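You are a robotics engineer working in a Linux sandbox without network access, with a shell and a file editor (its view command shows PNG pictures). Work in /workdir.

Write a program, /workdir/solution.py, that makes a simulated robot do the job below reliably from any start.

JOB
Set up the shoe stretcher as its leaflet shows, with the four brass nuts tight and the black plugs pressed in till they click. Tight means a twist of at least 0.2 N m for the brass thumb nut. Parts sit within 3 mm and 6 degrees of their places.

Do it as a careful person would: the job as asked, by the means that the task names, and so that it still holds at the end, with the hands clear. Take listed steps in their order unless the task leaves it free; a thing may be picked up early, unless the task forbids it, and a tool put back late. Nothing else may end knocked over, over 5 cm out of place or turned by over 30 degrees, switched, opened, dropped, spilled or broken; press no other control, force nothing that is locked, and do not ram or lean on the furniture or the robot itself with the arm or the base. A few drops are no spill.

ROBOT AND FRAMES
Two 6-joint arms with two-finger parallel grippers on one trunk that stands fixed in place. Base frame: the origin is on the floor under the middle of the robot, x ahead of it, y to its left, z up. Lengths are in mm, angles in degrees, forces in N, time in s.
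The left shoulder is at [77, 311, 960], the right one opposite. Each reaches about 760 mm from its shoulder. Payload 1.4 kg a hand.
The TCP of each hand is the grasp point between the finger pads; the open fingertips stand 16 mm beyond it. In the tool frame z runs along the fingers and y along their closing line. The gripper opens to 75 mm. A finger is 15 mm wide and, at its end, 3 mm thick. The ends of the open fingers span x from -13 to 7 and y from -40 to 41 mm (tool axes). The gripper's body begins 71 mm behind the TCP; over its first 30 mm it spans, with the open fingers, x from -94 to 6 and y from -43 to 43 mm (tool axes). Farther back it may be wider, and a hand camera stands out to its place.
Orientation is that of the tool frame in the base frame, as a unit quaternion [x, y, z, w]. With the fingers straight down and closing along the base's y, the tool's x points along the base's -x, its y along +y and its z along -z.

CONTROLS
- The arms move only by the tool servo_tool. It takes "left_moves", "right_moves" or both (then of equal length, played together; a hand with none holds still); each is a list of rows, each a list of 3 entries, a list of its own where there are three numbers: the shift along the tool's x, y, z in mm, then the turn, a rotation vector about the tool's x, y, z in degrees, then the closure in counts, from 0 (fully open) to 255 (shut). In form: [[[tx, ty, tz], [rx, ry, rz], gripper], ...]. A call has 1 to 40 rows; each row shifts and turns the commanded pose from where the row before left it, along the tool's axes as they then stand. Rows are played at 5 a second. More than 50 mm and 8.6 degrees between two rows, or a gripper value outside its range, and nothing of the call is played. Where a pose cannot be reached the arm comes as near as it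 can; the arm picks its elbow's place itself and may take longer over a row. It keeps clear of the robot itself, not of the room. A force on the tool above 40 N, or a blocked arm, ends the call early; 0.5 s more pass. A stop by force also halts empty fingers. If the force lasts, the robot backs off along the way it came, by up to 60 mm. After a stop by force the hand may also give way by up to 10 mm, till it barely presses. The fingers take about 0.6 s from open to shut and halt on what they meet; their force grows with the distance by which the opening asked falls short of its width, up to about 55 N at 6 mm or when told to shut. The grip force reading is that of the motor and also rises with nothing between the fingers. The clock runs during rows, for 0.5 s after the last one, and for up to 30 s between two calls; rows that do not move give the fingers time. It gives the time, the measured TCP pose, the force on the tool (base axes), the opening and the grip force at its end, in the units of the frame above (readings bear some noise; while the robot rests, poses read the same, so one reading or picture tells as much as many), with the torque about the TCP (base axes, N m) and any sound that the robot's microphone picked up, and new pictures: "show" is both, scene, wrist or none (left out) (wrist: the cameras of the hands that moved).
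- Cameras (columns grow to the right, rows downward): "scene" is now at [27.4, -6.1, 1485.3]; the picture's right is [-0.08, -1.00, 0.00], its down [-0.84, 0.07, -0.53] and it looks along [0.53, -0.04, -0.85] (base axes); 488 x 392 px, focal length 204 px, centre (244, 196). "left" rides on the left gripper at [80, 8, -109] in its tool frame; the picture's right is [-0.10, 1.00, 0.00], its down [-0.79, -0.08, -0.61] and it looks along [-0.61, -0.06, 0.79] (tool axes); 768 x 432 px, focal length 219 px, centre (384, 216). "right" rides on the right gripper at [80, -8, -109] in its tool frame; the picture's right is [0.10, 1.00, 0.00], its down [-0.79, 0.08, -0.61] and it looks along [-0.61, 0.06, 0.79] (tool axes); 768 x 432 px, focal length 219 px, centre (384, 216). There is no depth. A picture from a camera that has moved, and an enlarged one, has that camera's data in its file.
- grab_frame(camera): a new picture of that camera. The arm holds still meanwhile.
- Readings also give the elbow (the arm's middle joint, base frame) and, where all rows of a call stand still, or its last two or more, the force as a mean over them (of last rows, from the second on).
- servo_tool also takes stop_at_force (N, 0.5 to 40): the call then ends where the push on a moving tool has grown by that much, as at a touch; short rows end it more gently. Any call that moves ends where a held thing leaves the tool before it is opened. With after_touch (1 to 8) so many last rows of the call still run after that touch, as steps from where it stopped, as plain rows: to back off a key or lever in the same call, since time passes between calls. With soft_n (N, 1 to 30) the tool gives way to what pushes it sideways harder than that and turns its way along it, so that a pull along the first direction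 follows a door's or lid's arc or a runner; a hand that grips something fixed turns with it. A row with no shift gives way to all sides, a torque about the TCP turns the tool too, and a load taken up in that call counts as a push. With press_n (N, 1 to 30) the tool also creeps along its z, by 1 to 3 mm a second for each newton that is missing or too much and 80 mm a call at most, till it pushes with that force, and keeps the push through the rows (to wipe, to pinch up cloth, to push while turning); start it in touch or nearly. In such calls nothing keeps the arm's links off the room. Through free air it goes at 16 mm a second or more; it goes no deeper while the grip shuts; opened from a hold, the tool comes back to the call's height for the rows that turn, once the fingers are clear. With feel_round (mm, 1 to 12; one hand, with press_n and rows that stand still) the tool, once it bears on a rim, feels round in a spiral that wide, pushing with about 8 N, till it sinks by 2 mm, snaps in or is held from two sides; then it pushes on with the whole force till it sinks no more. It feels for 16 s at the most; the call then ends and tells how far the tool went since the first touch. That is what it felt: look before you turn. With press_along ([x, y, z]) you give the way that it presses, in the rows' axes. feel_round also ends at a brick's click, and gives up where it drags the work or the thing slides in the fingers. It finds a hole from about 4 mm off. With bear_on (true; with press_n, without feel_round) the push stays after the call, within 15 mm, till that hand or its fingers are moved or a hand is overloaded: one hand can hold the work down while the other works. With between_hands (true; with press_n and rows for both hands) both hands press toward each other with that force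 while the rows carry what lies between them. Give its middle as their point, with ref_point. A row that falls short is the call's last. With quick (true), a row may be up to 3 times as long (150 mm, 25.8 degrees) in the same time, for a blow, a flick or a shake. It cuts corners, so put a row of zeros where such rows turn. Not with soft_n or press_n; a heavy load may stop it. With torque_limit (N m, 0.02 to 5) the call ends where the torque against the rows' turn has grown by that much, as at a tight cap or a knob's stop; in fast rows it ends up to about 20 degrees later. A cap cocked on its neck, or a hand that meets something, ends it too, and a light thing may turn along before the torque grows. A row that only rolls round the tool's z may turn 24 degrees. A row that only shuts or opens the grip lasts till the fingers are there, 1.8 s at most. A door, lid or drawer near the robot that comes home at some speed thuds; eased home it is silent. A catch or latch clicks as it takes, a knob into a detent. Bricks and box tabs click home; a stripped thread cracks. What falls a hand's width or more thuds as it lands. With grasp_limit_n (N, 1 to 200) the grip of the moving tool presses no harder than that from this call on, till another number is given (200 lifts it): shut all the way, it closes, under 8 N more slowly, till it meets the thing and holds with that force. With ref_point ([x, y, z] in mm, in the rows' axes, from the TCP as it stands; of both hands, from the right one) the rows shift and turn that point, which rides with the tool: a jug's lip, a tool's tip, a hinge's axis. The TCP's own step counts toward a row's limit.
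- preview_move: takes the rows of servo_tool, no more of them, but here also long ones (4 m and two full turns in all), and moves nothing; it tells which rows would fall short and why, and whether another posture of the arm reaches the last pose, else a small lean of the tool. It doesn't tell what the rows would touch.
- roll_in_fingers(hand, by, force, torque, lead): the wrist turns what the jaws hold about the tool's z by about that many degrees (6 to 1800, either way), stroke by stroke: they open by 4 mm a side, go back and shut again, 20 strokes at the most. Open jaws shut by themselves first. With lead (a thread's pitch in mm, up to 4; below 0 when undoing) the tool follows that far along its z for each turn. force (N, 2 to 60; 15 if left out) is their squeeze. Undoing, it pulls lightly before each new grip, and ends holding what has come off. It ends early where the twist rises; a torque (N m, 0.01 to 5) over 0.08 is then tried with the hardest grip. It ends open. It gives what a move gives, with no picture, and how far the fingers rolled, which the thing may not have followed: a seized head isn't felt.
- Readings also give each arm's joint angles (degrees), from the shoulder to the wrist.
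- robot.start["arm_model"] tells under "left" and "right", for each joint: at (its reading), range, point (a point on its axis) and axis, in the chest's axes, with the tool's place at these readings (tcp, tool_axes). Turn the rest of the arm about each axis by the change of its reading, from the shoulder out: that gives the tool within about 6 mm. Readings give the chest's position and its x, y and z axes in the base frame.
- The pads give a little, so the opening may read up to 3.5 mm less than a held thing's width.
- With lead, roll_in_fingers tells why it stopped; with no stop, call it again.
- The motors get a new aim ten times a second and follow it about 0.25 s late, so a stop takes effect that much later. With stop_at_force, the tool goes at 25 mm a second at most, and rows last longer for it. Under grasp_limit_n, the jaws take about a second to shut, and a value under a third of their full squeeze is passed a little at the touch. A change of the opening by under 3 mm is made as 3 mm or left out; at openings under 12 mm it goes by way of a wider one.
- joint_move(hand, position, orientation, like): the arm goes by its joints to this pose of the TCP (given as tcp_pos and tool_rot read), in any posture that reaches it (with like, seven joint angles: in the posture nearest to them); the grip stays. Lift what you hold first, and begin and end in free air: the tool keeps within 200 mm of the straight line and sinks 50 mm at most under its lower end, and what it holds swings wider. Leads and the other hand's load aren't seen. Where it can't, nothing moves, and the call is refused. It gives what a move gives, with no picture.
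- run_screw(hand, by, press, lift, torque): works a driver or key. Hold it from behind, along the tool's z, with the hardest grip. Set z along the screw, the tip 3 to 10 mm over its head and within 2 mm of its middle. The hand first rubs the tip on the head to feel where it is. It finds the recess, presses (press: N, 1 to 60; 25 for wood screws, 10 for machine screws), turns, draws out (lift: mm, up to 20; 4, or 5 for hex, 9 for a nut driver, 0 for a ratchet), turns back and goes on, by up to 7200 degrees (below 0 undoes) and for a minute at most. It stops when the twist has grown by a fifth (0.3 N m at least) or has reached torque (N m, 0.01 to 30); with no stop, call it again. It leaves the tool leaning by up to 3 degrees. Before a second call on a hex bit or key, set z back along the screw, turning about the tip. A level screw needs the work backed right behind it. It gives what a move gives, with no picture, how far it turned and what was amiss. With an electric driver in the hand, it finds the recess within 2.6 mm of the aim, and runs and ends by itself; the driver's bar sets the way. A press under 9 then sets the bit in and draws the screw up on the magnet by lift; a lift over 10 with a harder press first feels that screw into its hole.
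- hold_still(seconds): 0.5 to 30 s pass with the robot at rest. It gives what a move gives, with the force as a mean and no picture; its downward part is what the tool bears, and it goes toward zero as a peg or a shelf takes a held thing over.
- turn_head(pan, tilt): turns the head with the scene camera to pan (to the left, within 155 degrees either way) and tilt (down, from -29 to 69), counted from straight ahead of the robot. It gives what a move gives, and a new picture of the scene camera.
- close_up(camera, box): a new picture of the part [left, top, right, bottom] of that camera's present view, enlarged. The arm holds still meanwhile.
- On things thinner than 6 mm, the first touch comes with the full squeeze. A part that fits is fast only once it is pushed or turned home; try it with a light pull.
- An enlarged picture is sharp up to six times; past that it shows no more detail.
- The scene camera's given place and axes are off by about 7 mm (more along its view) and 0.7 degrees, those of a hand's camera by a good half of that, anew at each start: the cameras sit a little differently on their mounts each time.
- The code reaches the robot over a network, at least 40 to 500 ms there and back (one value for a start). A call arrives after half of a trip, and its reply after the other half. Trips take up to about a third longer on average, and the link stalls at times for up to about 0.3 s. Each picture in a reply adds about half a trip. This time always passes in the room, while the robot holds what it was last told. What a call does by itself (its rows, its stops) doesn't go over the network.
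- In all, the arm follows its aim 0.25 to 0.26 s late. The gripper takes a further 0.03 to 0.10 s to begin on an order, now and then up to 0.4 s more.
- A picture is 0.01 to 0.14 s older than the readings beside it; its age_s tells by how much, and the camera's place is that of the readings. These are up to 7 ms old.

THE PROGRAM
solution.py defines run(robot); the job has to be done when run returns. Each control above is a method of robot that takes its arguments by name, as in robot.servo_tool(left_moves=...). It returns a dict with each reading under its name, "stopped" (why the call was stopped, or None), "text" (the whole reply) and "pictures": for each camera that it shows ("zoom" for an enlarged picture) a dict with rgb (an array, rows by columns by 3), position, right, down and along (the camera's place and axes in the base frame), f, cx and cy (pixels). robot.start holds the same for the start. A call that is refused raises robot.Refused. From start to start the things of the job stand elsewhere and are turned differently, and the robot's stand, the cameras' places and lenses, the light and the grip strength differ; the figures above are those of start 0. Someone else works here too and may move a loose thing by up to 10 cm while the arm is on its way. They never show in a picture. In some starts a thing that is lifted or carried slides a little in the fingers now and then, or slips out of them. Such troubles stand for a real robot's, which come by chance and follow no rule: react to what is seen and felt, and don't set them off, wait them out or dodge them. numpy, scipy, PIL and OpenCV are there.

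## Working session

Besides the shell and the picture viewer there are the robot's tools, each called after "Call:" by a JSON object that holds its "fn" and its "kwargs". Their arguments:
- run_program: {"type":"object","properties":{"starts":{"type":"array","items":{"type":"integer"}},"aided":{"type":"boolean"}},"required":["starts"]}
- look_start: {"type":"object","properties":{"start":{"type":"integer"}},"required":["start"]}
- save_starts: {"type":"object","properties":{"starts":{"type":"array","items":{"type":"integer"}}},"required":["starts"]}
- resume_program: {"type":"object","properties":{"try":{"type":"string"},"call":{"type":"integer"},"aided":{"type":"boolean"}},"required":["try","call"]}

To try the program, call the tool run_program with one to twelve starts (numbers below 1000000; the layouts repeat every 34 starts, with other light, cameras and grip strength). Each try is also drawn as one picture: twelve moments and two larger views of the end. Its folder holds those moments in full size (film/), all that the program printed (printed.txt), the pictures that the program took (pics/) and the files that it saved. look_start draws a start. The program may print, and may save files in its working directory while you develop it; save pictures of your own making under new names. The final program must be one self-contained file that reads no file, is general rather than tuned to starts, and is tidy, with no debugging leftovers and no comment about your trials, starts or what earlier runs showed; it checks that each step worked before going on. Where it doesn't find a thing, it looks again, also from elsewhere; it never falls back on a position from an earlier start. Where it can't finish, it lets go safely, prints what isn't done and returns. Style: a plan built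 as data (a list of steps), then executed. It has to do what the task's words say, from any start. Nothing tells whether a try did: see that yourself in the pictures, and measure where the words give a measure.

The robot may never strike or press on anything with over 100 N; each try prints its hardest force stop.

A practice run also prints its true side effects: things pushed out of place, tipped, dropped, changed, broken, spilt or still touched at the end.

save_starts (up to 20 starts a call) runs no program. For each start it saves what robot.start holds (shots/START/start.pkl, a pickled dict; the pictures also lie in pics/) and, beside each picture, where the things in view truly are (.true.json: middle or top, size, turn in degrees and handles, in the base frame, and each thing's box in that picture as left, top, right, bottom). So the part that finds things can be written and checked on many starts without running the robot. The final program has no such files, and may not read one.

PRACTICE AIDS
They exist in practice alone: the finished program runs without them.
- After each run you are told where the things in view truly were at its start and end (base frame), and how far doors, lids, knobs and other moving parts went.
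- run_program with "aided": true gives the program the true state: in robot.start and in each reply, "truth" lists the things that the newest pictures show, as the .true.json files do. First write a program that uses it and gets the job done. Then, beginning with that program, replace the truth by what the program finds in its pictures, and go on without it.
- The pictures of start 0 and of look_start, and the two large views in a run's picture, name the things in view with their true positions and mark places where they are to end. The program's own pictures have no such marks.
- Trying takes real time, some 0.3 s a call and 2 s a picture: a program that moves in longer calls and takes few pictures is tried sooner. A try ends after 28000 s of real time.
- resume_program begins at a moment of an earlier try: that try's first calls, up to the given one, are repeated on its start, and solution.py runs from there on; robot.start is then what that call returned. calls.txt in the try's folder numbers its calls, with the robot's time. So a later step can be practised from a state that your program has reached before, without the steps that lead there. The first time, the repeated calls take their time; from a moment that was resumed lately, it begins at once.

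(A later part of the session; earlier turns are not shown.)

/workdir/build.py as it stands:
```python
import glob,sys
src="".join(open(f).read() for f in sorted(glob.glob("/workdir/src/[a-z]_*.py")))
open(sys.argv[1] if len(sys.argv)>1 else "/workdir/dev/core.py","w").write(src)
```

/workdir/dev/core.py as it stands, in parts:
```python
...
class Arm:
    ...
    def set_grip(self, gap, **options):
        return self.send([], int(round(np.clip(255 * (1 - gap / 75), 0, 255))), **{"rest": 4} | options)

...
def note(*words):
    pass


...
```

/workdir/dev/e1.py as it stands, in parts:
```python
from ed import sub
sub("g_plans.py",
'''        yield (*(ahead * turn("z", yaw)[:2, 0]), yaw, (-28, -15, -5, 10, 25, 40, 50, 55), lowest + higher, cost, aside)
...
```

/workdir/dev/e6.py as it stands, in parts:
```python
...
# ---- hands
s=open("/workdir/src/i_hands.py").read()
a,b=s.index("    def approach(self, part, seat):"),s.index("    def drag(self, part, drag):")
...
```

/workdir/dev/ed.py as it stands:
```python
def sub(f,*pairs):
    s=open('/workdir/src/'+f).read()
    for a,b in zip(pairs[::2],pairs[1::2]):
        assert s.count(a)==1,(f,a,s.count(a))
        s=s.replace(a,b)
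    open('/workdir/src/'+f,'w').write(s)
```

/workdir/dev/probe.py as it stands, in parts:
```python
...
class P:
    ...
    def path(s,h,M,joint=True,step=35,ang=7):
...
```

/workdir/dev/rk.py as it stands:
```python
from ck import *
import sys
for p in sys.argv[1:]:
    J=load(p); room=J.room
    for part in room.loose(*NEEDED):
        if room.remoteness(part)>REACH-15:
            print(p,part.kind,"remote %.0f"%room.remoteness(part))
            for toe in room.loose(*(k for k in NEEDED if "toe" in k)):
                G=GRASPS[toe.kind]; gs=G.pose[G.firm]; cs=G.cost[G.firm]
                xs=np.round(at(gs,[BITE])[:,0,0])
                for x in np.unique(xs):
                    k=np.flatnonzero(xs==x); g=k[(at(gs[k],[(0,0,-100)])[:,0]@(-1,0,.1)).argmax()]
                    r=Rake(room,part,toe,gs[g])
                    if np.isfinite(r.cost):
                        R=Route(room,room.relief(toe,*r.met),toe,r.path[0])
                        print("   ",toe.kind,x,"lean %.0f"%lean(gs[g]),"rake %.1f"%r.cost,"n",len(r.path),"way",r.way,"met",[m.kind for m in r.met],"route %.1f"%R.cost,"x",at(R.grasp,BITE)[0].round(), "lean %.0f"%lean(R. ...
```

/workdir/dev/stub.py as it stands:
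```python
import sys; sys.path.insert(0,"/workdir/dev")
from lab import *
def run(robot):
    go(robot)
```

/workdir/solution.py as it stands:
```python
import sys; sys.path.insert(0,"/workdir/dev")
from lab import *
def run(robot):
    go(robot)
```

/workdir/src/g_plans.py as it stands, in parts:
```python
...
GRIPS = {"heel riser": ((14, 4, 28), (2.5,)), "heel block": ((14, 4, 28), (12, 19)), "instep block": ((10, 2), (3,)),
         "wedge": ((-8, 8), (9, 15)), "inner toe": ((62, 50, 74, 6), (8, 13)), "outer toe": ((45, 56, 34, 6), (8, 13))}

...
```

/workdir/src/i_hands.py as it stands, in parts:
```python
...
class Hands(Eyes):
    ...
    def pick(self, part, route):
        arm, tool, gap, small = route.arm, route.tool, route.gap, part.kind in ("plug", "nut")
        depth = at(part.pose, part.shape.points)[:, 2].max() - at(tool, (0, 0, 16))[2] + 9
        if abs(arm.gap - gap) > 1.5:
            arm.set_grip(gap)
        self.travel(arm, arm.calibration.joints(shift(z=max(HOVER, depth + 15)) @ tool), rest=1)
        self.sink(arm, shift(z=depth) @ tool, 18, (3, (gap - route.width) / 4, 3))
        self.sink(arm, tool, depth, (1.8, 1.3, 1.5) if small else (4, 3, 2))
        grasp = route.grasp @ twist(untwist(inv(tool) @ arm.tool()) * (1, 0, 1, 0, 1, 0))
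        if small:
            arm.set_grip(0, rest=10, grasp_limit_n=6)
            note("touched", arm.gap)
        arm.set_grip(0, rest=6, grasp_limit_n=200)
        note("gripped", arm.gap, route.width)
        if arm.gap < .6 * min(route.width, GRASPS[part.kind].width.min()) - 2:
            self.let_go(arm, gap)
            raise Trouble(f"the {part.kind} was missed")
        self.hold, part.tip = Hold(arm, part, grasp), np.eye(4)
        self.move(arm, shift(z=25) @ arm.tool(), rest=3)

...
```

```bash
cd /workdir && python3 - <<'E'
import sys; sys.path.insert(0,"dev")
from ed import sub
sub("g_plans.py",'"inner toe": ((62, 50, 74, 6), (8, 13)), "outer toe": ((45, 56, 34, 6), (8, 13))}','"inner toe": ((62, 50, 74, 20), (8, 13)), "outer toe": ((45, 56, 34, 18), (8, 13))}')
sub("i_hands.py",'''        if small:
            arm.set_grip(0, rest=10, grasp_limit_n=6)
            note("touched", arm.gap)
''','''        arm.set_grip(0, rest=10, grasp_limit_n=6)
        note("touched", arm.gap)
''')
E
python3 build.py; cd dev; python3 rk.py 073_start69/ck/s3 060_start59/ck/s3 062_start35/ck/s3 056_start25/ck/s3 2>&1 | grep -v -E "toe (34|45|56|50|62)\.0" | tail -60
```

```text
073_start69/ck/s3 plug remote 763
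    right outer toe 18.0 lean 125 rake 25.8 n 31 way [-48.3 140.5   0. ] met ['heel block', 'instep block', 'wedge'] route 14.9 x 18.0 lean 125
    left inner toe 20.0 lean 125 rake 24.7 n 28 way [-47.1 125.3   0. ] met ['heel block', 'instep block', 'wedge'] route 33.4 x 59.0 lean 152
073_start69/ck/s3 wedge remote 733
    right outer toe 18.0 lean 125 rake 14.9 n 11 way [-24.5  43.5   0. ] met ['heel block', 'instep block'] route 14.7 x 18.0 lean 125
    left outer toe 18.0 lean 125 rake 20.9 n 12 way [-14.2 -52.9   0. ] met ['instep block', 'right outer toe', 'right inner toe'] route 21.9 x 45.0 lean 160
    left inner toe 20.0 lean 125 rake 14.7 n 10 way [-23.   38.6   0. ] met ['heel block', 'instep block'] route 33.1 x 59.0 lean 152
    right inner toe 20.0 lean 125 rake 15.7 n 11 way [-13.9 -47.8   0. ] met ['instep block', 'right outer toe'] route 21.4 x 74.0 lean 140
060_start59/ck/s3 wedge remote 733
    left outer toe 18.0 lean 125 rake 14.0 n 11 way [-16.6 -47.1   0. ] met ['instep block'] route 17.9 x 45.0 lean 160
    right inner toe 20.0 lean 125 rake 14.9 n 10 way [-16. -42.   0.] met ['instep block', 'left outer toe'] route 21.9 x 74.0 lean 135
062_start35/ck/s3 plug remote 765
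    right outer toe 18.0 lean 125 rake 26.2 n 33 way [-50.5 150.    0. ] met ['heel block', 'instep block', 'wedge'] route 14.6 x 18.0 lean 125
    left inner toe 20.0 lean 125 rake 25.7 n 30 way [-50.4 134.6   0. ] met ['heel block', 'instep block', 'wedge'] route 32.8 x 59.0 lean 152
062_start35/ck/s3 wedge remote 735
    left outer toe 18.0 lean 125 rake 23.7 n 12 way [-15.8 -52.6   0. ] met ['instep block', 'right outer toe', 'right inner toe'] route inf x 45.0 lean 150
    right outer toe 18.0 lean 125 rake 15.5 n 12 way [-26.5  48.1   0. ] met ['heel block', 'instep block'] route 14.9 x 18.0 lean 125
    left inner toe 20.0 lean 125 rake 15.6 n 12 way [-28.2  47.1   0. ] met ['heel block', 'instep block'] route 32.5 x 59.0 lean 152
    right inner toe 20.0 lean 125 rake 15.4 n 11 way [-15.6 -47.4   0. ] met ['instep block'] route 25.8 x 74.0 lean 140
056_start25/ck/s3 wedge remote 733
    left outer toe 18.0 lean 125 rake 11.2 n 11 way [-16.6 -47.1   0. ] met ['instep block'] route 17.9 x 45.0 lean 160
    right inner toe 20.0 lean 125 rake 14.8 n 10 way [-16. -42.   0.] met ['instep block', 'left outer toe'] route 21.9 x 74.0 lean 135
```

```bash
cd /workdir && python3 build.py && cp dev/stub.py solution.py
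```

```text
(no output)
```

Call:
{"fn": "run_program", "kwargs": {"starts": [103,93,72,73,74,75,76,77,78,79,80,81]}}

```text
start 103: the program ran to its end; ended at 1678 s after 821 calls; force stops 0; side effects: none; picture: runs/078_start103/film.png
truly, at the start (base frame, mm): left outer toe half middle [597.0, 266.0, 753.0], turned -98.0 degrees; left inner toe half middle [592.0, 188.0, 753.0], turned -83.0 degrees; spreader wedge middle [473.0, 276.0, 753.0], turned 43.0 degrees; instep block middle [355.0, 452.0, 750.0], turned -5.0 degrees; heel riser middle [335.0, -16.0, 746.0], turned 180.0 degrees; heel block middle [357.0, 216.0, 757.0], turned -16.0 degrees; right outer toe half middle [515.0, -236.0, 753.0], turned -83.0 degrees; right inner toe half middle [601.0, -128.0, 753.0], turned -100.0 degrees; spreader wedge middle [761.0, -217.0, 753.0], turned 83.0 degrees; instep block middle [733.0, -294.0, 750.0], turned 24.0 degrees; heel riser middle [454.0, -134.0, 746.0], turned -161.0 degrees; heel block middle [572.0, -361.0, 757.0], turned -3.0 degrees; pressure plug middle [342.0, 149.0, 749.0], turned 177.0 degrees; pressure plug middle [687.0, 360.0, 749.0], turned 82.0 degrees; brass thumb nut middle [387.0, 304.0, 747.0], turned -24.0 degrees; brass thumb nut middle [469.0, 169.0, 747.0], turned 61.0 degrees
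truly, at the end (base frame, mm): left outer toe half middle [578.0, 122.0, 771.0], turned -90.0 degrees; left inner toe half middle [581.0, 73.0, 771.0], turned -90.0 degrees; spreader wedge middle [525.0, 96.0, 771.0], turned -90.0 degrees; instep block middle [355.0, 452.0, 750.0], turned -5.0 degrees; heel riser middle [426.0, -36.0, 764.0], turned -90.0 degrees; heel block middle [357.0, 216.0, 757.0], turned -16.0 degrees; right outer toe half middle [578.0, -60.0, 771.0], turned -90.0 degrees; right inner toe half middle [581.0, -12.0, 771.0], turned -90.0 degrees; spreader wedge middle [525.0, -36.0, 771.0], turned -90.0 degrees; instep block middle [438.0, 227.0, 750.0], turned 31.0 degrees; heel riser middle [427.0, 96.0, 764.0], turned -90.0 degrees; heel block middle [354.0, -145.0, 757.0], turned 30.0 degrees; pressure plug middle [589.0, 70.0, 786.0], turned 49.0 degrees; pressure plug middle [581.0, 126.0, 786.0], turned 165.0 degrees; brass thumb nut middle [387.0, 304.0, 747.0], turned -24.0 degrees; brass thumb nut middle [469.0, 169.0, 747.0], turned 61.0 degrees
rake in what lies out of reach: stopped in row 7 (right hand): the held thing left the tool; the commanded pose is now the measured one
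rake in what lies out of reach: the wedge is not seen where it was
fit the inner toe half (right stretcher): the right inner toe was missed
stand a plug in the outer toe half (right stretcher): no way to grip the plug was found
stand a plug in the outer toe half (right stretcher): no way to grip the plug was found
stand a plug in the outer toe half (right stretcher): no way to grip the plug was found
stand a plug in the outer toe half (right stretcher): no way to grip the plug was found
stand a plug in the outer toe half (right stretcher): no way to grip the plug was found
stand a plug in the outer toe half (right stretcher): no way to grip the plug was found
stand a plug in the outer toe half (right stretcher): no way to grip the plug was found
stand a plug in the outer toe half (right stretcher): no way to grip the plug was found
stand a plug in the outer toe half (right stretcher): no way to grip the plug was found
stand a plug in the outer toe half (right stretcher): no way to grip the plug was found
stand a plug in the outer toe half (right stretcher): no way to grip the plug was found
stand a plug in the outer toe half (right stretcher): no way to grip the plug was found
FAILED 19 stand a plug in the outer toe half (right stretcher)

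start 93: the program ran to its end; ended at 3304 s after 1191 calls; force stops 0; side effects: toe outer left on the floor; picture: runs/078_start93/film.png
truly, at the start (base frame, mm): left outer toe half middle [610.0, 373.0, 753.0], turned -82.0 degrees; left inner toe half middle [593.0, 273.0, 753.0], turned -83.0 degrees; spreader wedge middle [792.0, 360.0, 753.0], turned -92.0 degrees; instep block middle [551.0, 459.0, 750.0], turned -87.0 degrees; heel riser middle [440.0, 240.0, 746.0], turned -86.0 degrees; heel block middle [439.0, 360.0, 757.0], turned -74.0 degrees; right outer toe half middle [583.0, -163.0, 753.0], turned -85.0 degrees; right inner toe half middle [596.0, -78.0, 753.0], turned -102.0 degrees; spreader wedge middle [374.0, -189.0, 753.0], turned -140.0 degrees; instep block middle [692.0, -280.0, 750.0], turned -54.0 degrees; heel riser middle [455.0, -122.0, 746.0], turned -89.0 degrees; heel block middle [452.0, -197.0, 757.0], turned -89.0 degrees; pressure plug middle [354.0, 142.0, 749.0], turned -80.0 degrees; pressure plug middle [718.0, 323.0, 749.0], turned -54.0 degrees; brass thumb nut middle [346.0, 519.0, 747.0], turned 39.0 degrees; brass thumb nut middle [364.0, 352.0, 747.0], turned 86.0 degrees
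truly, at the end (base frame, mm): left outer toe half middle [371.0, 626.0, 13.0], turned -102.0 degrees; left inner toe half middle [580.0, 122.0, 771.0], turned -90.0 degrees; spreader wedge middle [525.0, 15.0, 771.0], turned -90.0 degrees; instep block middle [357.0, 286.0, 750.0], turned 170.0 degrees; heel riser middle [426.0, 14.0, 764.0], turned -90.0 degrees; heel block middle [439.0, 360.0, 757.0], turned -74.0 degrees; right outer toe half middle [583.0, -163.0, 753.0], turned -85.0 degrees; right inner toe half middle [581.0, 38.0, 771.0], turned -90.0 degrees; spreader wedge middle [525.0, 147.0, 771.0], turned -90.0 degrees; instep block middle [692.0, -280.0, 750.0], turned -54.0 degrees; heel riser middle [426.0, 147.0, 764.0], turned -90.0 degrees; heel block middle [452.0, -197.0, 757.0], turned -89.0 degrees; pressure plug middle [718.0, 323.0, 749.0], turned -54.0 degrees; brass thumb nut middle [346.0, 519.0, 747.0], turned 39.0 degrees; brass thumb nut middle [364.0, 352.0, 747.0], turned 86.0 degrees; pressure plug middle [529.0, -236.0, 749.0], turned 66.0 degrees
rake in what lies out of reach: stopped in row 6 (left hand): the held thing left the tool; the commanded pose is now the measured one
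rake in what lies out of reach: the left outer toe was missed
rake in what lies out of reach: no way to grip the right outer toe was found
rake in what lies out of reach: stopped in row 6 (left hand): the held thing left the tool; the commanded pose is now the measured one
rake in what lies out of reach: the left outer toe is not seen where it was
rake in what lies out of reach: no way to grip the right outer toe was found
rake in what lies out of reach: no way to grip the right outer toe was found
rake in what lies out of reach: no way to grip the right outer toe was found
rake in what lies out of reach: no way to grip the right outer toe was found
rake in what lies out of reach: stopped in row 5 (left hand): the held thing left the tool; the commanded pose is now the measured one
fit the spreader wedge (right stretcher): the wedge did not catch
fit the outer toe half (left stretcher): the left outer toe is not seen where it was
fit the outer toe half (left stretcher): the left outer toe is not seen where it was
fit the outer toe half (left stretcher): the left outer toe is not seen where it was
fit the outer toe half (left stretcher): no left outer toe was found
fit the outer toe half (left stretcher): no left outer toe was found
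fit the outer toe half (left stretcher): no left outer toe was found
fit the outer toe half (left stretcher): the left outer toe is not seen where it was
fit the outer toe half (left stretcher): the left outer toe is not seen where it was
fit the outer toe half (left stretcher): no left outer toe was found
fit the outer toe half (left stretcher): the left outer toe is not seen where it was
fit the outer toe half (left stretcher): the left outer toe is not seen where it was
fit the outer toe half (left stretcher): the left outer toe is not seen where it was
FAILED 11 fit the outer toe half (left stretcher)

start 72: the program ran to its end; ended at 2521 s after 973 calls; force stops 0; side effects: none; picture: runs/078_start72/film.png
truly, at the start (base frame, mm): left outer toe half middle [541.0, 377.0, 753.0], turned -79.0 degrees; left inner toe half middle [574.0, 235.0, 753.0], turned -80.0 degrees; spreader wedge middle [658.0, 438.0, 753.0], turned -55.0 degrees; instep block middle [289.0, 376.0, 750.0], turned -128.0 degrees; heel riser middle [385.0, 251.0, 746.0], turned 169.0 degrees; heel block middle [406.0, 367.0, 757.0], turned -98.0 degrees; right outer toe half middle [544.0, -184.0, 753.0], turned -90.0 degrees; right inner toe half middle [580.0, -120.0, 753.0], turned -88.0 degrees; spreader wedge middle [589.0, -273.0, 753.0], turned 10.0 degrees; instep block middle [740.0, -284.0, 750.0], turned 160.0 degrees; heel riser middle [431.0, -96.0, 746.0], turned -102.0 degrees; heel block middle [407.0, -202.0, 757.0], turned -80.0 degrees; pressure plug middle [589.0, 459.0, 749.0], turned -144.0 degrees; pressure plug middle [605.0, 514.0, 749.0], turned 6.0 degrees; brass thumb nut middle [454.0, 504.0, 747.0], turned 147.0 degrees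; brass thumb nut middle [327.0, 506.0, 747.0], turned 128.0 degrees
truly, at the end (base frame, mm): left outer toe half middle [528.0, 171.0, 771.0], turned -90.0 degrees; left inner toe half middle [530.0, 122.0, 771.0], turned -90.0 degrees; instep block middle [481.0, 146.0, 794.0], turned -91.0 degrees; heel riser middle [375.0, 146.0, 764.0], turned -90.0 degrees; heel block middle [375.0, 146.0, 787.0], turned -90.0 degrees; right outer toe half middle [528.0, -10.0, 771.0], turned -90.0 degrees; right inner toe half middle [531.0, 37.0, 771.0], turned -90.0 degrees; spreader wedge middle [476.0, 13.0, 771.0], turned -90.0 degrees; instep block middle [479.0, 14.0, 794.0], turned -90.0 degrees; heel riser middle [376.0, 14.0, 764.0], turned -89.0 degrees; heel block middle [376.0, 14.0, 787.0], turned -90.0 degrees; pressure plug middle [530.0, -14.0, 786.0], turned -173.0 degrees; brass thumb nut middle [366.0, 14.0, 811.0], turned 29.0 degrees; brass thumb nut middle [366.0, 146.0, 811.0], turned -138.0 degrees; pressure plug middle [539.0, 39.0, 786.0], turned -137.0 degrees; brass thumb nut middle [466.0, 146.0, 811.0], turned -132.0 degrees
DONE

start 73: the program ran to its end; ended at 2693 s after 957 calls; force stops 0; side effects: none; picture: runs/078_start73/film.png
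truly, at the start (base frame, mm): left outer toe half middle [547.0, 230.0, 753.0], turned -87.0 degrees; left inner toe half middle [535.0, 135.0, 753.0], turned -88.0 degrees; spreader wedge middle [562.0, 357.0, 753.0], turned -97.0 degrees; instep block middle [653.0, 340.0, 750.0], turned -170.0 degrees; heel riser middle [398.0, 145.0, 746.0], turned -72.0 degrees; heel block middle [374.0, 252.0, 757.0], turned -3.0 degrees; right outer toe half middle [543.0, -325.0, 753.0], turned -86.0 degrees; right inner toe half middle [553.0, -215.0, 753.0], turned -97.0 degrees; spreader wedge middle [705.0, -258.0, 753.0], turned -61.0 degrees; instep block middle [684.0, -388.0, 750.0], turned 39.0 degrees; heel riser middle [413.0, -203.0, 746.0], turned -85.0 degrees; heel block middle [340.0, -290.0, 757.0], turned -98.0 degrees; pressure plug middle [292.0, 293.0, 749.0], turned 108.0 degrees; pressure plug middle [571.0, 299.0, 749.0], turned -149.0 degrees; brass thumb nut middle [296.0, 153.0, 747.0], turned 109.0 degrees; brass thumb nut middle [311.0, 349.0, 747.0], turned 111.0 degrees
truly, at the end (base frame, mm): left outer toe half middle [528.0, 71.0, 771.0], turned -91.0 degrees; left inner toe half middle [531.0, 23.0, 771.0], turned -90.0 degrees; spreader wedge middle [475.0, 47.0, 771.0], turned -90.0 degrees; instep block middle [480.0, 47.0, 794.0], turned -90.0 degrees; heel riser middle [376.0, -85.0, 764.0], turned -90.0 degrees; heel block middle [376.0, 47.0, 787.0], turned -90.0 degrees; right outer toe half middle [527.0, -111.0, 771.0], turned -90.0 degrees; right inner toe half middle [531.0, -62.0, 771.0], turned -90.0 degrees; spreader wedge middle [476.0, -86.0, 771.0], turned -90.0 degrees; instep block middle [480.0, -86.0, 794.0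], turned -90.0 degrees; heel riser middle [375.0, 46.0, 764.0], turned -90.0 degrees; heel block middle [375.0, -86.0, 787.0], turned -90.0 degrees; pressure plug middle [530.0, -115.0, 786.0], turned 137.0 degrees; brass thumb nut middle [466.0, -86.0, 811.0], turned 50.0 degrees; brass thumb nut middle [366.0, 46.0, 811.0], turned -19.0 degrees; pressure plug middle [539.0, -59.0, 786.0], turned -116.0 degrees
DONE

start 74: the program ran to its end; ended at 2656 s after 993 calls; force stops 0; side effects: none; picture: runs/078_start74/film.png
truly, at the start (base frame, mm): left outer toe half middle [509.0, 317.0, 753.0], turned -98.0 degrees; left inner toe half middle [529.0, 210.0, 753.0], turned -108.0 degrees; spreader wedge middle [704.0, 261.0, 753.0], turned 46.0 degrees; instep block middle [583.0, 425.0, 750.0], turned 147.0 degrees; heel riser middle [348.0, 219.0, 746.0], turned -108.0 degrees; heel block middle [352.0, 311.0, 757.0], turned -106.0 degrees; right outer toe half middle [483.0, -227.0, 753.0], turned -91.0 degrees; right inner toe half middle [492.0, -128.0, 753.0], turned -95.0 degrees; spreader wedge middle [261.0, -129.0, 753.0], turned 32.0 degrees; instep block middle [574.0, -346.0, 750.0], turned -139.0 degrees; heel riser middle [353.0, -138.0, 746.0], turned -77.0 degrees; heel block middle [347.0, -233.0, 757.0], turned -92.0 degrees; pressure plug middle [263.0, 423.0, 749.0], turned -1.0 degrees; pressure plug middle [264.0, 108.0, 749.0], turned 120.0 degrees; brass thumb nut middle [262.0, 167.0, 747.0], turned 129.0 degrees; brass thumb nut middle [260.0, 51.0, 747.0], turned -170.0 degrees
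truly, at the end (base frame, mm): left outer toe half middle [477.0, 121.0, 771.0], turned -90.0 degrees; left inner toe half middle [481.0, 72.0, 771.0], turned -90.0 degrees; spreader wedge middle [426.0, -37.0, 771.0], turned -90.0 degrees; instep block middle [430.0, -36.0, 794.0], turned -90.0 degrees; heel riser middle [325.0, 96.0, 764.0], turned -90.0 degrees; heel block middle [326.0, 96.0, 787.0], turned -89.0 degrees; right outer toe half middle [477.0, -60.0, 771.0], turned -90.0 degrees; right inner toe half middle [481.0, -12.0, 771.0], turned -90.0 degrees; spreader wedge middle [425.0, 96.0, 771.0], turned -91.0 degrees; instep block middle [431.0, 96.0, 794.0], turned -90.0 degrees; heel riser middle [327.0, -35.0, 764.0], turned -90.0 degrees; heel block middle [327.0, -36.0, 787.0], turned -90.0 degrees; pressure plug middle [489.0, -10.0, 786.0], turned -168.0 degrees; brass thumb nut middle [416.0, 96.0, 811.0], turned -83.0 degrees; brass thumb nut middle [316.0, -36.0, 811.0], turned 41.0 degrees; pressure plug middle [489.0, 69.0, 786.0], turned -141.0 degrees
fit the spreader wedge (right stretcher): the place is out of reach
DONE

start 75: the program ran to its end; ended at 2575 s after 943 calls; force stops 0; side effects: none; picture: runs/078_start75/film.png
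truly, at the start (base frame, mm): left outer toe half middle [448.0, 246.0, 753.0], turned -103.0 degrees; left inner toe half middle [441.0, 140.0, 753.0], turned -94.0 degrees; spreader wedge middle [373.0, 400.0, 753.0], turned -6.0 degrees; instep block middle [484.0, 376.0, 750.0], turned -161.0 degrees; heel riser middle [285.0, 141.0, 746.0], turned -97.0 degrees; heel block middle [194.0, 226.0, 757.0], turned 2.0 degrees; right outer toe half middle [446.0, -263.0, 753.0], turned -99.0 degrees; right inner toe half middle [444.0, -177.0, 753.0], turned -82.0 degrees; spreader wedge middle [606.0, -310.0, 753.0], turned -27.0 degrees; instep block middle [512.0, -375.0, 750.0], turned -83.0 degrees; heel riser middle [295.0, -188.0, 746.0], turned -91.0 degrees; heel block middle [311.0, -308.0, 757.0], turned -84.0 degrees; pressure plug middle [608.0, 347.0, 749.0], turned 42.0 degrees; pressure plug middle [245.0, 397.0, 749.0], turned -87.0 degrees; brass thumb nut middle [196.0, -115.0, 747.0], turned 177.0 degrees; brass thumb nut middle [189.0, 151.0, 747.0], turned 21.0 degrees
truly, at the end (base frame, mm): left outer toe half middle [427.0, 71.0, 771.0], turned -90.0 degrees; left inner toe half middle [430.0, 22.0, 771.0], turned -90.0 degrees; spreader wedge middle [375.0, 46.0, 771.0], turned -90.0 degrees; instep block middle [379.0, -86.0, 794.0], turned -90.0 degrees; heel riser middle [276.0, -85.0, 764.0], turned -90.0 degrees; heel block middle [276.0, -86.0, 787.0], turned -90.0 degrees; right outer toe half middle [428.0, -111.0, 771.0], turned -90.0 degrees; right inner toe half middle [430.0, -63.0, 771.0], turned -90.0 degrees; spreader wedge middle [375.0, -86.0, 771.0], turned -91.0 degrees; instep block middle [380.0, 46.0, 794.0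], turned -90.0 degrees; heel riser middle [276.0, 46.0, 764.0], turned -90.0 degrees; heel block middle [276.0, 46.0, 787.0], turned -90.0 degrees; pressure plug middle [430.0, -115.0, 786.0], turned 159.0 degrees; brass thumb nut middle [366.0, -86.0, 811.0], turned -49.0 degrees; brass thumb nut middle [266.0, -86.0, 811.0], turned 42.0 degrees; brass thumb nut middle [366.0, 46.0, 811.0], turned 96.0 degrees
DONE

start 76: the program ran to its end; ended at 2884 s after 1036 calls; force stops 0; side effects: none; picture: runs/078_start76/film.png
truly, at the start (base frame, mm): left outer toe half middle [577.0, 221.0, 753.0], turned -77.0 degrees; left inner toe half middle [630.0, 120.0, 753.0], turned -97.0 degrees; spreader wedge middle [407.0, 204.0, 753.0], turned 96.0 degrees; instep block middle [640.0, 322.0, 750.0], turned 166.0 degrees; heel riser middle [479.0, 107.0, 746.0], turned 141.0 degrees; heel block middle [340.0, 101.0, 757.0], turned -157.0 degrees; right outer toe half middle [598.0, -358.0, 753.0], turned -80.0 degrees; right inner toe half middle [598.0, -257.0, 753.0], turned -90.0 degrees; spreader wedge middle [465.0, -230.0, 753.0], turned -31.0 degrees; instep block middle [748.0, -438.0, 750.0], turned 56.0 degrees; heel riser middle [347.0, -449.0, 746.0], turned 179.0 degrees; heel block middle [437.0, -330.0, 757.0], turned -66.0 degrees; pressure plug middle [336.0, 17.0, 749.0], turned -135.0 degrees; brass thumb nut middle [346.0, -30.0, 747.0], turned 155.0 degrees; brass thumb nut middle [342.0, 335.0, 747.0], turned -118.0 degrees; pressure plug middle [337.0, -292.0, 749.0], turned 102.0 degrees
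truly, at the end (base frame, mm): left outer toe half middle [578.0, 21.0, 771.0], turned -90.0 degrees; left inner toe half middle [581.0, -28.0, 771.0], turned -90.0 degrees; spreader wedge middle [526.0, -135.0, 771.0], turned -90.0 degrees; instep block middle [530.0, -3.0, 794.0], turned -91.0 degrees; heel riser middle [426.0, -4.0, 764.0], turned -90.0 degrees; heel block middle [426.0, -4.0, 787.0], turned -92.0 degrees; right outer toe half middle [577.0, -161.0, 771.0], turned -90.0 degrees; right inner toe half middle [581.0, -113.0, 771.0], turned -90.0 degrees; spreader wedge middle [525.0, -3.0, 771.0], turned -90.0 degrees; instep block middle [529.0, -136.0, 794.0], turned -90.0 degrees; heel riser middle [426.0, -136.0, 764.0], turned -90.0 degrees; heel block middle [426.0, -136.0, 787.0], turned -90.0 degrees; pressure plug middle [589.0, -30.0, 786.0], turned 97.0 degrees; pressure plug middle [580.0, -165.0, 786.0], turned -161.0 degrees; brass thumb nut middle [516.0, -4.0, 811.0], turned 93.0 degrees; brass thumb nut middle [416.0, -136.0, 811.0], turned -171.0 degrees
fit the outer toe half (left stretcher): the left outer toe was missed
DONE

start 77: the program ran to its end; ended at 2679 s after 965 calls; force stops 0; side effects: none; picture: runs/078_start77/film.png
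truly, at the start (base frame, mm): left outer toe half middle [596.0, 251.0, 753.0], turned -81.0 degrees; left inner toe half middle [597.0, 145.0, 753.0], turned -71.0 degrees; spreader wedge middle [400.0, 385.0, 753.0], turned 103.0 degrees; instep block middle [617.0, 367.0, 750.0], turned 159.0 degrees; heel riser middle [417.0, 166.0, 746.0], turned -109.0 degrees; heel block middle [449.0, 259.0, 757.0], turned -96.0 degrees; right outer toe half middle [578.0, -296.0, 753.0], turned -95.0 degrees; right inner toe half middle [616.0, -190.0, 753.0], turned -100.0 degrees; spreader wedge middle [638.0, -404.0, 753.0], turned 8.0 degrees; instep block middle [725.0, -372.0, 750.0], turned -39.0 degrees; heel riser middle [447.0, -199.0, 746.0], turned -111.0 degrees; heel block middle [445.0, -305.0, 757.0], turned -97.0 degrees; pressure plug middle [353.0, 253.0, 749.0], turned 151.0 degrees; pressure plug middle [495.0, 384.0, 749.0], turned 2.0 degrees; brass thumb nut middle [537.0, 320.0, 747.0], turned 58.0 degrees; brass thumb nut middle [334.0, 87.0, 747.0], turned 128.0 degrees
truly, at the end (base frame, mm): left outer toe half middle [578.0, 70.0, 771.0], turned -90.0 degrees; left inner toe half middle [581.0, 22.0, 771.0], turned -90.0 degrees; spreader wedge middle [525.0, 46.0, 771.0], turned -91.0 degrees; instep block middle [530.0, 45.0, 794.0], turned -91.0 degrees; heel riser middle [427.0, 46.0, 764.0], turned -90.0 degrees; heel block middle [426.0, 46.0, 787.0], turned -90.0 degrees; right outer toe half middle [577.0, -110.0, 771.0], turned -90.0 degrees; right inner toe half middle [581.0, -62.0, 771.0], turned -90.0 degrees; spreader wedge middle [526.0, -86.0, 771.0], turned -91.0 degrees; instep block middle [529.0, -86.0, 794.0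], turned -87.0 degrees; heel riser middle [426.0, -86.0, 764.0], turned -90.0 degrees; heel block middle [427.0, -86.0, 787.0], turned -91.0 degrees; pressure plug middle [580.0, 75.0, 786.0], turned 140.0 degrees; pressure plug middle [579.0, -115.0, 786.0], turned 115.0 degrees; brass thumb nut middle [416.0, -86.0, 811.0], turned -10.0 degrees; brass thumb nut middle [516.0, 46.0, 811.0], turned 126.0 degrees
DONE

start 78: the program ran to its end; ended at 2556 s after 962 calls; force stops 0; side effects: none; picture: runs/078_start78/film.png
truly, at the start (base frame, mm): left outer toe half middle [535.0, 318.0, 753.0], turned -73.0 degrees; left inner toe half middle [555.0, 231.0, 753.0], turned -90.0 degrees; spreader wedge middle [694.0, 300.0, 753.0], turned 11.0 degrees; instep block middle [725.0, 441.0, 750.0], turned -95.0 degrees; heel riser middle [394.0, 265.0, 746.0], turned 101.0 degrees; heel block middle [396.0, 365.0, 757.0], turned -94.0 degrees; right outer toe half middle [542.0, -181.0, 753.0], turned -86.0 degrees; right inner toe half middle [555.0, -107.0, 753.0], turned -88.0 degrees; spreader wedge middle [293.0, -262.0, 753.0], turned -84.0 degrees; instep block middle [596.0, -275.0, 750.0], turned 101.0 degrees; heel riser middle [415.0, -129.0, 746.0], turned -172.0 degrees; heel block middle [317.0, -189.0, 757.0], turned -114.0 degrees; pressure plug middle [563.0, 398.0, 749.0], turned -157.0 degrees; pressure plug middle [377.0, 478.0, 749.0], turned 179.0 degrees; brass thumb nut middle [307.0, 554.0, 747.0], turned 128.0 degrees; brass thumb nut middle [324.0, 336.0, 747.0], turned -168.0 degrees
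truly, at the end (base frame, mm): left outer toe half middle [528.0, 171.0, 771.0], turned -90.0 degrees; left inner toe half middle [531.0, 122.0, 771.0], turned -90.0 degrees; instep block middle [480.0, 146.0, 794.0], turned -91.0 degrees; heel riser middle [375.0, 14.0, 764.0], turned -90.0 degrees; heel block middle [375.0, 146.0, 787.0], turned -90.0 degrees; right outer toe half middle [528.0, -11.0, 771.0], turned -90.0 degrees; right inner toe half middle [530.0, 37.0, 771.0], turned -90.0 degrees; instep block middle [479.0, 14.0, 794.0], turned -91.0 degrees; heel riser middle [376.0, 146.0, 764.0], turned -90.0 degrees; heel block middle [377.0, 14.0, 787.0], turned -92.0 degrees; brass thumb nut middle [366.0, 14.0, 811.0], turned 179.0 degrees; brass thumb nut middle [366.0, 146.0, 811.0], turned -94.0 degrees; pressure plug middle [530.0, -15.0, 786.0], turned -160.0 degrees; brass thumb nut middle [466.0, 146.0, 811.0], turned 175.0 degrees; brass thumb nut middle [466.0, 14.0, 811.0], turned 163.0 degrees; black cowl nut middle [374.0, 555.0, 747.0], turned -90.0 degrees
DONE

start 79: the program ran to its end; ended at 1616 s after 663 calls; force stops 0; side effects: none; picture: runs/078_start79/film.png
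truly, at the start (base frame, mm): left outer toe half middle [556.0, 181.0, 753.0], turned -77.0 degrees; left inner toe half middle [561.0, 84.0, 753.0], turned -87.0 degrees; spreader wedge middle [324.0, 328.0, 753.0], turned 88.0 degrees; instep block middle [606.0, 342.0, 750.0], turned 10.0 degrees; heel riser middle [415.0, 157.0, 746.0], turned -89.0 degrees; heel block middle [323.0, 93.0, 757.0], turned 79.0 degrees; right outer toe half middle [539.0, -325.0, 753.0], turned -91.0 degrees; right inner toe half middle [559.0, -219.0, 753.0], turned -93.0 degrees; spreader wedge middle [271.0, -405.0, 753.0], turned 139.0 degrees; instep block middle [568.0, -412.0, 750.0], turned -101.0 degrees; heel riser middle [379.0, -231.0, 746.0], turned -103.0 degrees; heel block middle [406.0, -343.0, 757.0], turned -76.0 degrees; pressure plug middle [549.0, 273.0, 749.0], turned 147.0 degrees; pressure plug middle [466.0, 254.0, 749.0], turned -30.0 degrees; brass thumb nut middle [286.0, -66.0, 747.0], turned -177.0 degrees; brass thumb nut middle [309.0, 204.0, 747.0], turned 1.0 degrees
truly, at the end (base frame, mm): left outer toe half middle [528.0, 21.0, 771.0], turned -89.0 degrees; left inner toe half middle [531.0, -27.0, 771.0], turned -90.0 degrees; spreader wedge middle [475.0, -3.0, 771.0], turned -90.0 degrees; instep block middle [480.0, -136.0, 794.0], turned -90.0 degrees; heel riser middle [376.0, -4.0, 764.0], turned -91.0 degrees; heel block middle [399.0, 112.0, 757.0], turned 79.0 degrees; right outer toe half middle [528.0, -161.0, 771.0], turned -90.0 degrees; right inner toe half middle [531.0, -112.0, 771.0], turned -90.0 degrees; spreader wedge middle [475.0, -136.0, 771.0], turned -91.0 degrees; instep block middle [480.0, -4.0, 794.0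], turned -90.0 degrees; heel riser middle [375.0, -135.0, 764.0], turned -90.0 degrees; heel block middle [376.0, -4.0, 787.0], turned -90.0 degrees; pressure plug middle [538.0, -29.0, 786.0], turned 111.0 degrees; pressure plug middle [530.0, 25.0, 786.0], turned 105.0 degrees; brass thumb nut middle [286.0, -66.0, 747.0], turned -177.0 degrees; brass thumb nut middle [309.0, 204.0, 747.0], turned 1.0 degrees
fit the inner toe half (right stretcher): stopped in row 8 (right hand): the held thing left the tool; the commanded pose is now the measured one
fit the heel block (right stretcher): no way to grip the heel block was found
fit the heel block (right stretcher): no way to grip the heel block was found
fit the heel block (right stretcher): no way to grip the heel block was found
fit the heel block (right stretcher): no way to grip the heel block was found
fit the heel block (right stretcher): no way to grip the heel block was found
fit the heel block (right stretcher): no way to grip the heel block was found
fit the heel block (right stretcher): no way to grip the heel block was found
fit the heel block (right stretcher): no way to grip the heel block was found
fit the heel block (right stretcher): no way to grip the heel block was found
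fit the heel block (right stretcher): no way to grip the heel block was found
fit the heel block (right stretcher): no way to grip the heel block was found
fit the heel block (right stretcher): no way to grip the heel block was found
FAILED 25 fit the heel block (right stretcher)

start 80: the program ran to its end; ended at 2509 s after 985 calls; force stops 0; side effects: none; picture: runs/078_start80/film.png
truly, at the start (base frame, mm): left outer toe half middle [610.0, 278.0, 753.0], turned -70.0 degrees; left inner toe half middle [579.0, 186.0, 753.0], turned -88.0 degrees; spreader wedge middle [755.0, 434.0, 753.0], turned -108.0 degrees; instep block middle [673.0, 410.0, 750.0], turned -94.0 degrees; heel riser middle [349.0, 185.0, 746.0], turned 8.0 degrees; heel block middle [407.0, 298.0, 757.0], turned -95.0 degrees; right outer toe half middle [597.0, -205.0, 753.0], turned -90.0 degrees; right inner toe half middle [602.0, -123.0, 753.0], turned -99.0 degrees; spreader wedge middle [540.0, -330.0, 753.0], turned -155.0 degrees; instep block middle [755.0, -267.0, 750.0], turned 165.0 degrees; heel riser middle [423.0, -130.0, 746.0], turned -106.0 degrees; heel block middle [454.0, -232.0, 757.0], turned -91.0 degrees; pressure plug middle [437.0, 164.0, 749.0], turned -121.0 degrees; pressure plug middle [494.0, 314.0, 749.0], turned 58.0 degrees; brass thumb nut middle [330.0, 339.0, 747.0], turned 130.0 degrees; brass thumb nut middle [532.0, 424.0, 747.0], turned 14.0 degrees
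truly, at the end (base frame, mm): left outer toe half middle [578.0, 121.0, 771.0], turned -90.0 degrees; left inner toe half middle [581.0, 72.0, 771.0], turned -90.0 degrees; spreader wedge middle [525.0, -36.0, 771.0], turned -90.0 degrees; instep block middle [531.0, 96.0, 794.0], turned -91.0 degrees; heel riser middle [425.0, 96.0, 764.0], turned -90.0 degrees; heel block middle [425.0, 97.0, 787.0], turned -90.0 degrees; right outer toe half middle [577.0, -60.0, 771.0], turned -90.0 degrees; right inner toe half middle [580.0, -12.0, 771.0], turned -90.0 degrees; spreader wedge middle [526.0, 96.0, 771.0], turned -90.0 degrees; instep block middle [530.0, -35.0, 794.0], turned -90.0 degrees; heel riser middle [425.0, -35.0, 764.0], turned -90.0 degrees; heel block middle [426.0, -36.0, 787.0], turned -91.0 degrees; pressure plug middle [581.0, 125.0, 786.0], turned 119.0 degrees; pressure plug middle [588.0, 70.0, 786.0], turned 118.0 degrees; brass thumb nut middle [516.0, 96.0, 811.0], turned -141.0 degrees; brass thumb nut middle [416.0, 96.0, 811.0], turned -46.0 degrees
DONE

start 81: the program ran to its end; ended at 2881 s after 1124 calls; force stops 0; side effects: none; picture: runs/078_start81/film.png
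truly, at the start (base frame, mm): left outer toe half middle [594.0, 294.0, 753.0], turned -90.0 degrees; left inner toe half middle [588.0, 216.0, 753.0], turned -85.0 degrees; spreader wedge middle [583.0, 369.0, 753.0], turned -158.0 degrees; instep block middle [734.0, 395.0, 750.0], turned -56.0 degrees; heel riser middle [446.0, 212.0, 746.0], turned -93.0 degrees; heel block middle [448.0, 299.0, 757.0], turned -86.0 degrees; right outer toe half middle [583.0, -252.0, 753.0], turned -104.0 degrees; right inner toe half middle [600.0, -122.0, 753.0], turned -85.0 degrees; spreader wedge middle [474.0, -165.0, 753.0], turned 30.0 degrees; instep block middle [644.0, -355.0, 750.0], turned -15.0 degrees; heel riser middle [341.0, -104.0, 746.0], turned 90.0 degrees; heel block middle [349.0, -199.0, 757.0], turned -112.0 degrees; pressure plug middle [361.0, 269.0, 749.0], turned 94.0 degrees; pressure plug middle [349.0, 140.0, 749.0], turned -82.0 degrees; brass thumb nut middle [575.0, 451.0, 747.0], turned -31.0 degrees; brass thumb nut middle [345.0, 423.0, 747.0], turned -82.0 degrees
truly, at the end (base frame, mm): left outer toe half middle [577.0, 121.0, 771.0], turned -90.0 degrees; left inner toe half middle [580.0, 73.0, 771.0], turned -90.0 degrees; spreader wedge middle [525.0, -36.0, 771.0], turned -90.0 degrees; instep block middle [530.0, 95.0, 794.0], turned -91.0 degrees; heel riser middle [426.0, 96.0, 764.0], turned -90.0 degrees; heel block middle [427.0, 96.0, 787.0], turned -93.0 degrees; right outer toe half middle [577.0, -60.0, 771.0], turned -90.0 degrees; right inner toe half middle [580.0, -12.0, 771.0], turned -90.0 degrees; spreader wedge middle [526.0, 96.0, 771.0], turned -90.0 degrees; instep block middle [531.0, -36.0, 794.0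], turned -90.0 degrees; heel riser middle [426.0, -36.0, 764.0], turned -90.0 degrees; heel block middle [426.0, -36.0, 787.0], turned -91.0 degrees; brass thumb nut middle [416.0, -36.0, 811.0], turned -115.0 degrees; brass thumb nut middle [416.0, 96.0, 811.0], turned 124.0 degrees; pressure plug middle [580.0, -64.0, 786.0], turned 132.0 degrees; brass thumb nut middle [516.0, 96.0, 811.0], turned -154.0 degrees
fit the heel riser (right stretcher): stopped in row 7 (right hand): the held thing left the tool; the commanded pose is now the measured one
fit the outer toe half (right stretcher): the right outer toe was missed
DONE
```

```bash
cd /workdir; grep -v -E " (plate|sink|peck|down|rival) " runs/078_start93/notes.txt | head -150
```

```text
12 CHECKPOINT s0
29 STEP 1 calibrate the left hand True clock 63 cpu 1
29 CHECKPOINT s1
47 STEP 2 calibrate the right hand True clock 105 cpu 1
47 CHECKPOINT s2
60 STEP 3 look for hidden parts True clock 146 cpu 2
60 CHECKPOINT s3
62 loose wedge 0.95 1.00 4.50 0.00 [-1.   1.1 -0.1]
62 route instep block left 0.75 None True
65 loose instep block 0.98 1.00 6.43 0.00 [-0.4 -0.2  0. ]
65 route instep block left 0.75 None True
70 touched 57.90
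71 gripped 57.00 58.40
74 laid [ 2.9 -1.1  4.9  0.2  0.  -0.5] [-0.1  1.1  3. ]
77 route left outer toe left 17.86 None True
80 loose left outer toe 1.00 1.00 4.16 0.00 [-1.2  1.  -0.1]
80 route left outer toe left 17.86 None True
86 touched 41.40
87 gripped 40.80 42.52
89 held left outer toe 0.58 0.10 [ 3.9  0.6  3.6 -0.5  2.1 -0.6]
89 held left outer toe 0.96 0.96 [6.2 0.5 5.4 0.2 0.2 0.1]
89 held left outer toe 0.96 0.96 [6.2 0.5 5.5 0.2 0.2 0.1]
89 fit cost inf
91 laid [6.3 1.  7.3 0.1 0.7 0.3] [-0.7 -0.2  1.8]
94 route left outer toe left 17.86 None True
97 loose left outer toe 0.98 0.92 4.10 0.00 [ 1.3  1.1 -0.1]
97 route left outer toe left 17.86 None True
103 touched 41.70
104 gripped 41.10 42.52
106 held left outer toe 0.98 0.98 [ 0.3  0.5  2.1  0.3 -0.4 -0.2]
106 held left outer toe 0.96 0.99 [ 0.3  0.5  2.   0.3 -0.4 -0.2]
106 held left outer toe 0.95 0.99 [ 0.2  0.5  2.1  0.3 -0.4 -0.2]
106 fit cost inf
108    ! servo_tool stopped in row 6 (left hand): the held thing left the tool; the commanded pose is now the measured one
110 TROUBLE rake in what lies out of reach stopped in row 6 (left hand): the held thing left the tool; the commanded pose is now the measured one
122 newcomers lost [ 88.2 283.8]
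124 loose wedge 0.87 1.00 5.09 0.00 [-2.3  0.5  0.2]
124 route left outer toe left 15.30 None True
127 loose left outer toe 0.96 0.85 2.54 0.00 [-1.   0.1 -0.4]
127 route left outer toe left 18.47 None True
131 touched 0.00
132 gripped 0.00 42.52
134 TROUBLE rake in what lies out of reach the left outer toe was missed
136 loose wedge 0.87 0.87 3.55 0.00 [ 3.1 -1.5 -0.3]
136 route left outer toe left 2.68 None True
139 loose left outer toe 0.20 0.01 0.72 0.00 [ 3.9  7.9 -7.8]
141 loose left outer toe 0.21 0.05 1.13 0.00 [ 5.3  7.  -6.4]
142 round [(1.89, 0, array([70.4, 22.4,  0. ])), (0.85, 0, array([-30.6, -92. ,  34.7]))]
143 loose left outer toe 1.00 1.00 4.44 0.00 [-0.4  0.2  0. ]
143 route left outer toe left 2.18 None True
146 loose left outer toe 1.00 1.00 3.61 0.00 [-1.4  1.1 -0. ]
146 route left outer toe left 2.18 None True
154 touched 41.40
155 gripped 40.80 42.52
158 travel missed [15.   1.1  4.   0.3  1.8  0.2]
161 laid [1.6 0.2 1.6 0.  0.  0.2] [-1.6 -0.3  5.4]
164 route right inner toe left 23.49 None True
164 in the way []
167 loose right inner toe 0.94 1.00 2.91 0.00 [-0.4  4.6 -0.2]
167 route right inner toe right 17.56 [-43.5 -11.6   0. ] None
171 loose right inner toe 1.00 1.00 3.32 0.00 [ 0.7 -6.7  0. ]
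171 route right inner toe left inf None True
171 in the way ['right outer toe']
171 route right outer toe left inf None True
173 loose right outer toe 0.95 0.92 4.30 0.00 [ 0.2 -1.3  0.4]
173 route right outer toe left inf None True
175 loose right outer toe 0.96 0.92 4.30 0.00 [-0.5  2.   0. ]
175 TROUBLE rake in what lies out of reach no way to grip the right outer toe was found
178 loose wedge 0.86 1.00 5.02 0.00 [-2.3  1.6  0.3]
178 route left outer toe left 15.46 None True
181 loose left outer toe 0.93 0.83 2.46 0.00 [0.  0.4 1.7]
181 route left outer toe left 15.46 None True
185 touched 36.60
186 gripped 35.70 42.12
188 held left outer toe 0.97 0.97 [ 0.4  1.3 -1.9 -0.2  0.1  1. ]
188 held left outer toe 0.97 0.97 [ 0.4  1.3 -1.9 -0.1  0.   1.1]
188 held left outer toe 0.98 0.98 [ 0.6  1.4 -2.2  0.1 -0.1  1.4]
188 fit cost 3.29
189    ! servo_tool stopped in row 6 (left hand): the held thing left the tool; the commanded pose is now the measured one
189    + {'heard': 'thud'}
191 TROUBLE rake in what lies out of reach stopped in row 6 (left hand): the held thing left the tool; the commanded pose is now the measured one
203 newcomers lost [-149.   639.1]
226 loose wedge 0.69 1.00 4.38 0.00 [-0.8 -0.6 -0.2]
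226 route left outer toe left 8.80 None True
229 loose left outer toe 0.49 0.36 1.66 180.00 [-6.8  5.  -8.9]
231 loose left outer toe 0.12 0.07 0.62 0.00 [5.1 1.3 9.8]
232 round [(0.82, 0, array([ 28.8,  17.2, -17.9])), (0.49, 0, array([-106.7,   92.2,  -14.7]))]
233 loose left outer toe 0.54 0.36 1.79 0.00 [7.7 1.2 2.9]
233 TROUBLE rake in what lies out of reach the left outer toe is not seen where it was
244 newcomers [ 268.  -222.1] lost [ 49.4 187.6]
273 loose wedge 0.92 1.00 4.37 0.00 [ 2.1 -4.5 -0.3]
273 route right inner toe left 22.61 None True
273 in the way []
276 loose right inner toe 0.94 0.80 2.91 0.00 [ 0.9  6.5 -0.1]
276 route right inner toe right 17.71 [-39.  -22.5   0. ] None
280 loose right inner toe 0.99 1.00 4.03 0.00 [-1.7 -6.7  0.2]
280 route right inner toe left inf None True
280 in the way ['right outer toe']
280 route right outer toe left inf None True
282 loose right outer toe 0.97 1.00 4.77 0.00 [ 0.6 -1.7  0. ]
282 route right outer toe left inf None True
284 loose right outer toe 0.98 0.95 4.78 0.00 [-0.5  1.8 -0.2]
284 TROUBLE rake in what lies out of reach no way to grip the right outer toe was found
287 loose wedge 0.86 1.00 5.04 0.00 [-2.6  4.9  0.4]
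287 route right inner toe left 23.14 None True
287 in the way []
290 loose right inner toe 0.94 1.00 3.09 0.00 [1.9 6.8 0.2]
290 route right inner toe right 18.82 [-43.5 -11.6   0. ] None
294 loose right inner toe 0.97 1.00 3.94 0.00 [-1.5 -6.6 -0.6]
294 route right inner toe left inf None True
294 in the way ['right outer toe']
294 route right outer toe left inf None True
296 loose right outer toe 1.00 1.00 4.32 0.00 [ 0.4 -1.4  0.1]
296 route right outer toe left inf None True
298 loose right outer toe 0.99 1.00 4.16 0.00 [-0.7  1.2  0.1]
298 TROUBLE rake in what lies out of reach no way to grip the right outer toe was found
301 loose wedge 0.89 1.00 4.75 0.00 [ 1.6 -1.6  0.3]
301 route right inner toe left 18.82 None True
304 loose right inner toe 0.96 1.00 3.15 0.00 [-0.3  8.   0.4]
304 route right inner toe right 19.09 [-43.5 -11.6   0. ] None
304 in the way []
308 loose right inner toe 0.96 1.00 3.29 0.00 [ 0.2 -8.3 -0.4]
308 route right inner toe left inf None True
308 in the way ['right outer toe']
308 route right outer toe left inf None True
311 loose right outer toe 1.00 1.00 5.16 0.00 [ 3.1 -1.8 -0. ]
311 route right outer toe left inf None True
313 loose right outer toe 0.90 0.89 3.42 0.00 [-1.6  1.2  0.1]
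313 TROUBLE rake in what lies out of reach no way to grip the right outer toe was found
316 loose wedge 0.70 1.00 4.42 0.00 [-2.   1.  -0.3]
316 route right inner toe left 23.06 None True
316 in the way []
319 loose right inner toe 0.92 0.86 2.82 0.00 [-2.1  8.7 -0.1]
319 route right inner toe right 18.58 [-12.5 -21.7   0. ] None
323 loose right inner toe 1.00 1.00 3.46 0.00 [ 2.  -8.7  0.2]
323 route right inner toe left inf None True
323 in the way ['right outer toe']
323 route right outer toe left inf None True
325 loose right outer toe 0.95 0.91 3.17 0.00 [-0.4  0.7 -0. ]
325 route right outer toe left inf None True
327 loose right outer toe 0.78 1.00 3.51 0.00 [-0.2 -2.1  0.1]
327 TROUBLE rake in what lies out of reach no way to grip the right outer toe was found
330 loose wedge 0.78 1.00 4.18 0.00 [ 2.  -0.7  0.4]
330 route right inner toe right 16.98 None True
334 loose right inner toe 0.98 0.87 3.25 0.00 [-0.6  0.6 -0.4]
334 route right inner toe right 16.98 None True
338 touched 41.70
339 gripped 41.10 41.29
341 held right inner toe 0.89 0.84 [ 0.3  0.   1.7  1.3 -0.6 -0.2]
341 held right inner toe 0.89 0.84 [ 0.3  0.   1.7  1.3 -0.6 -0.2]
```

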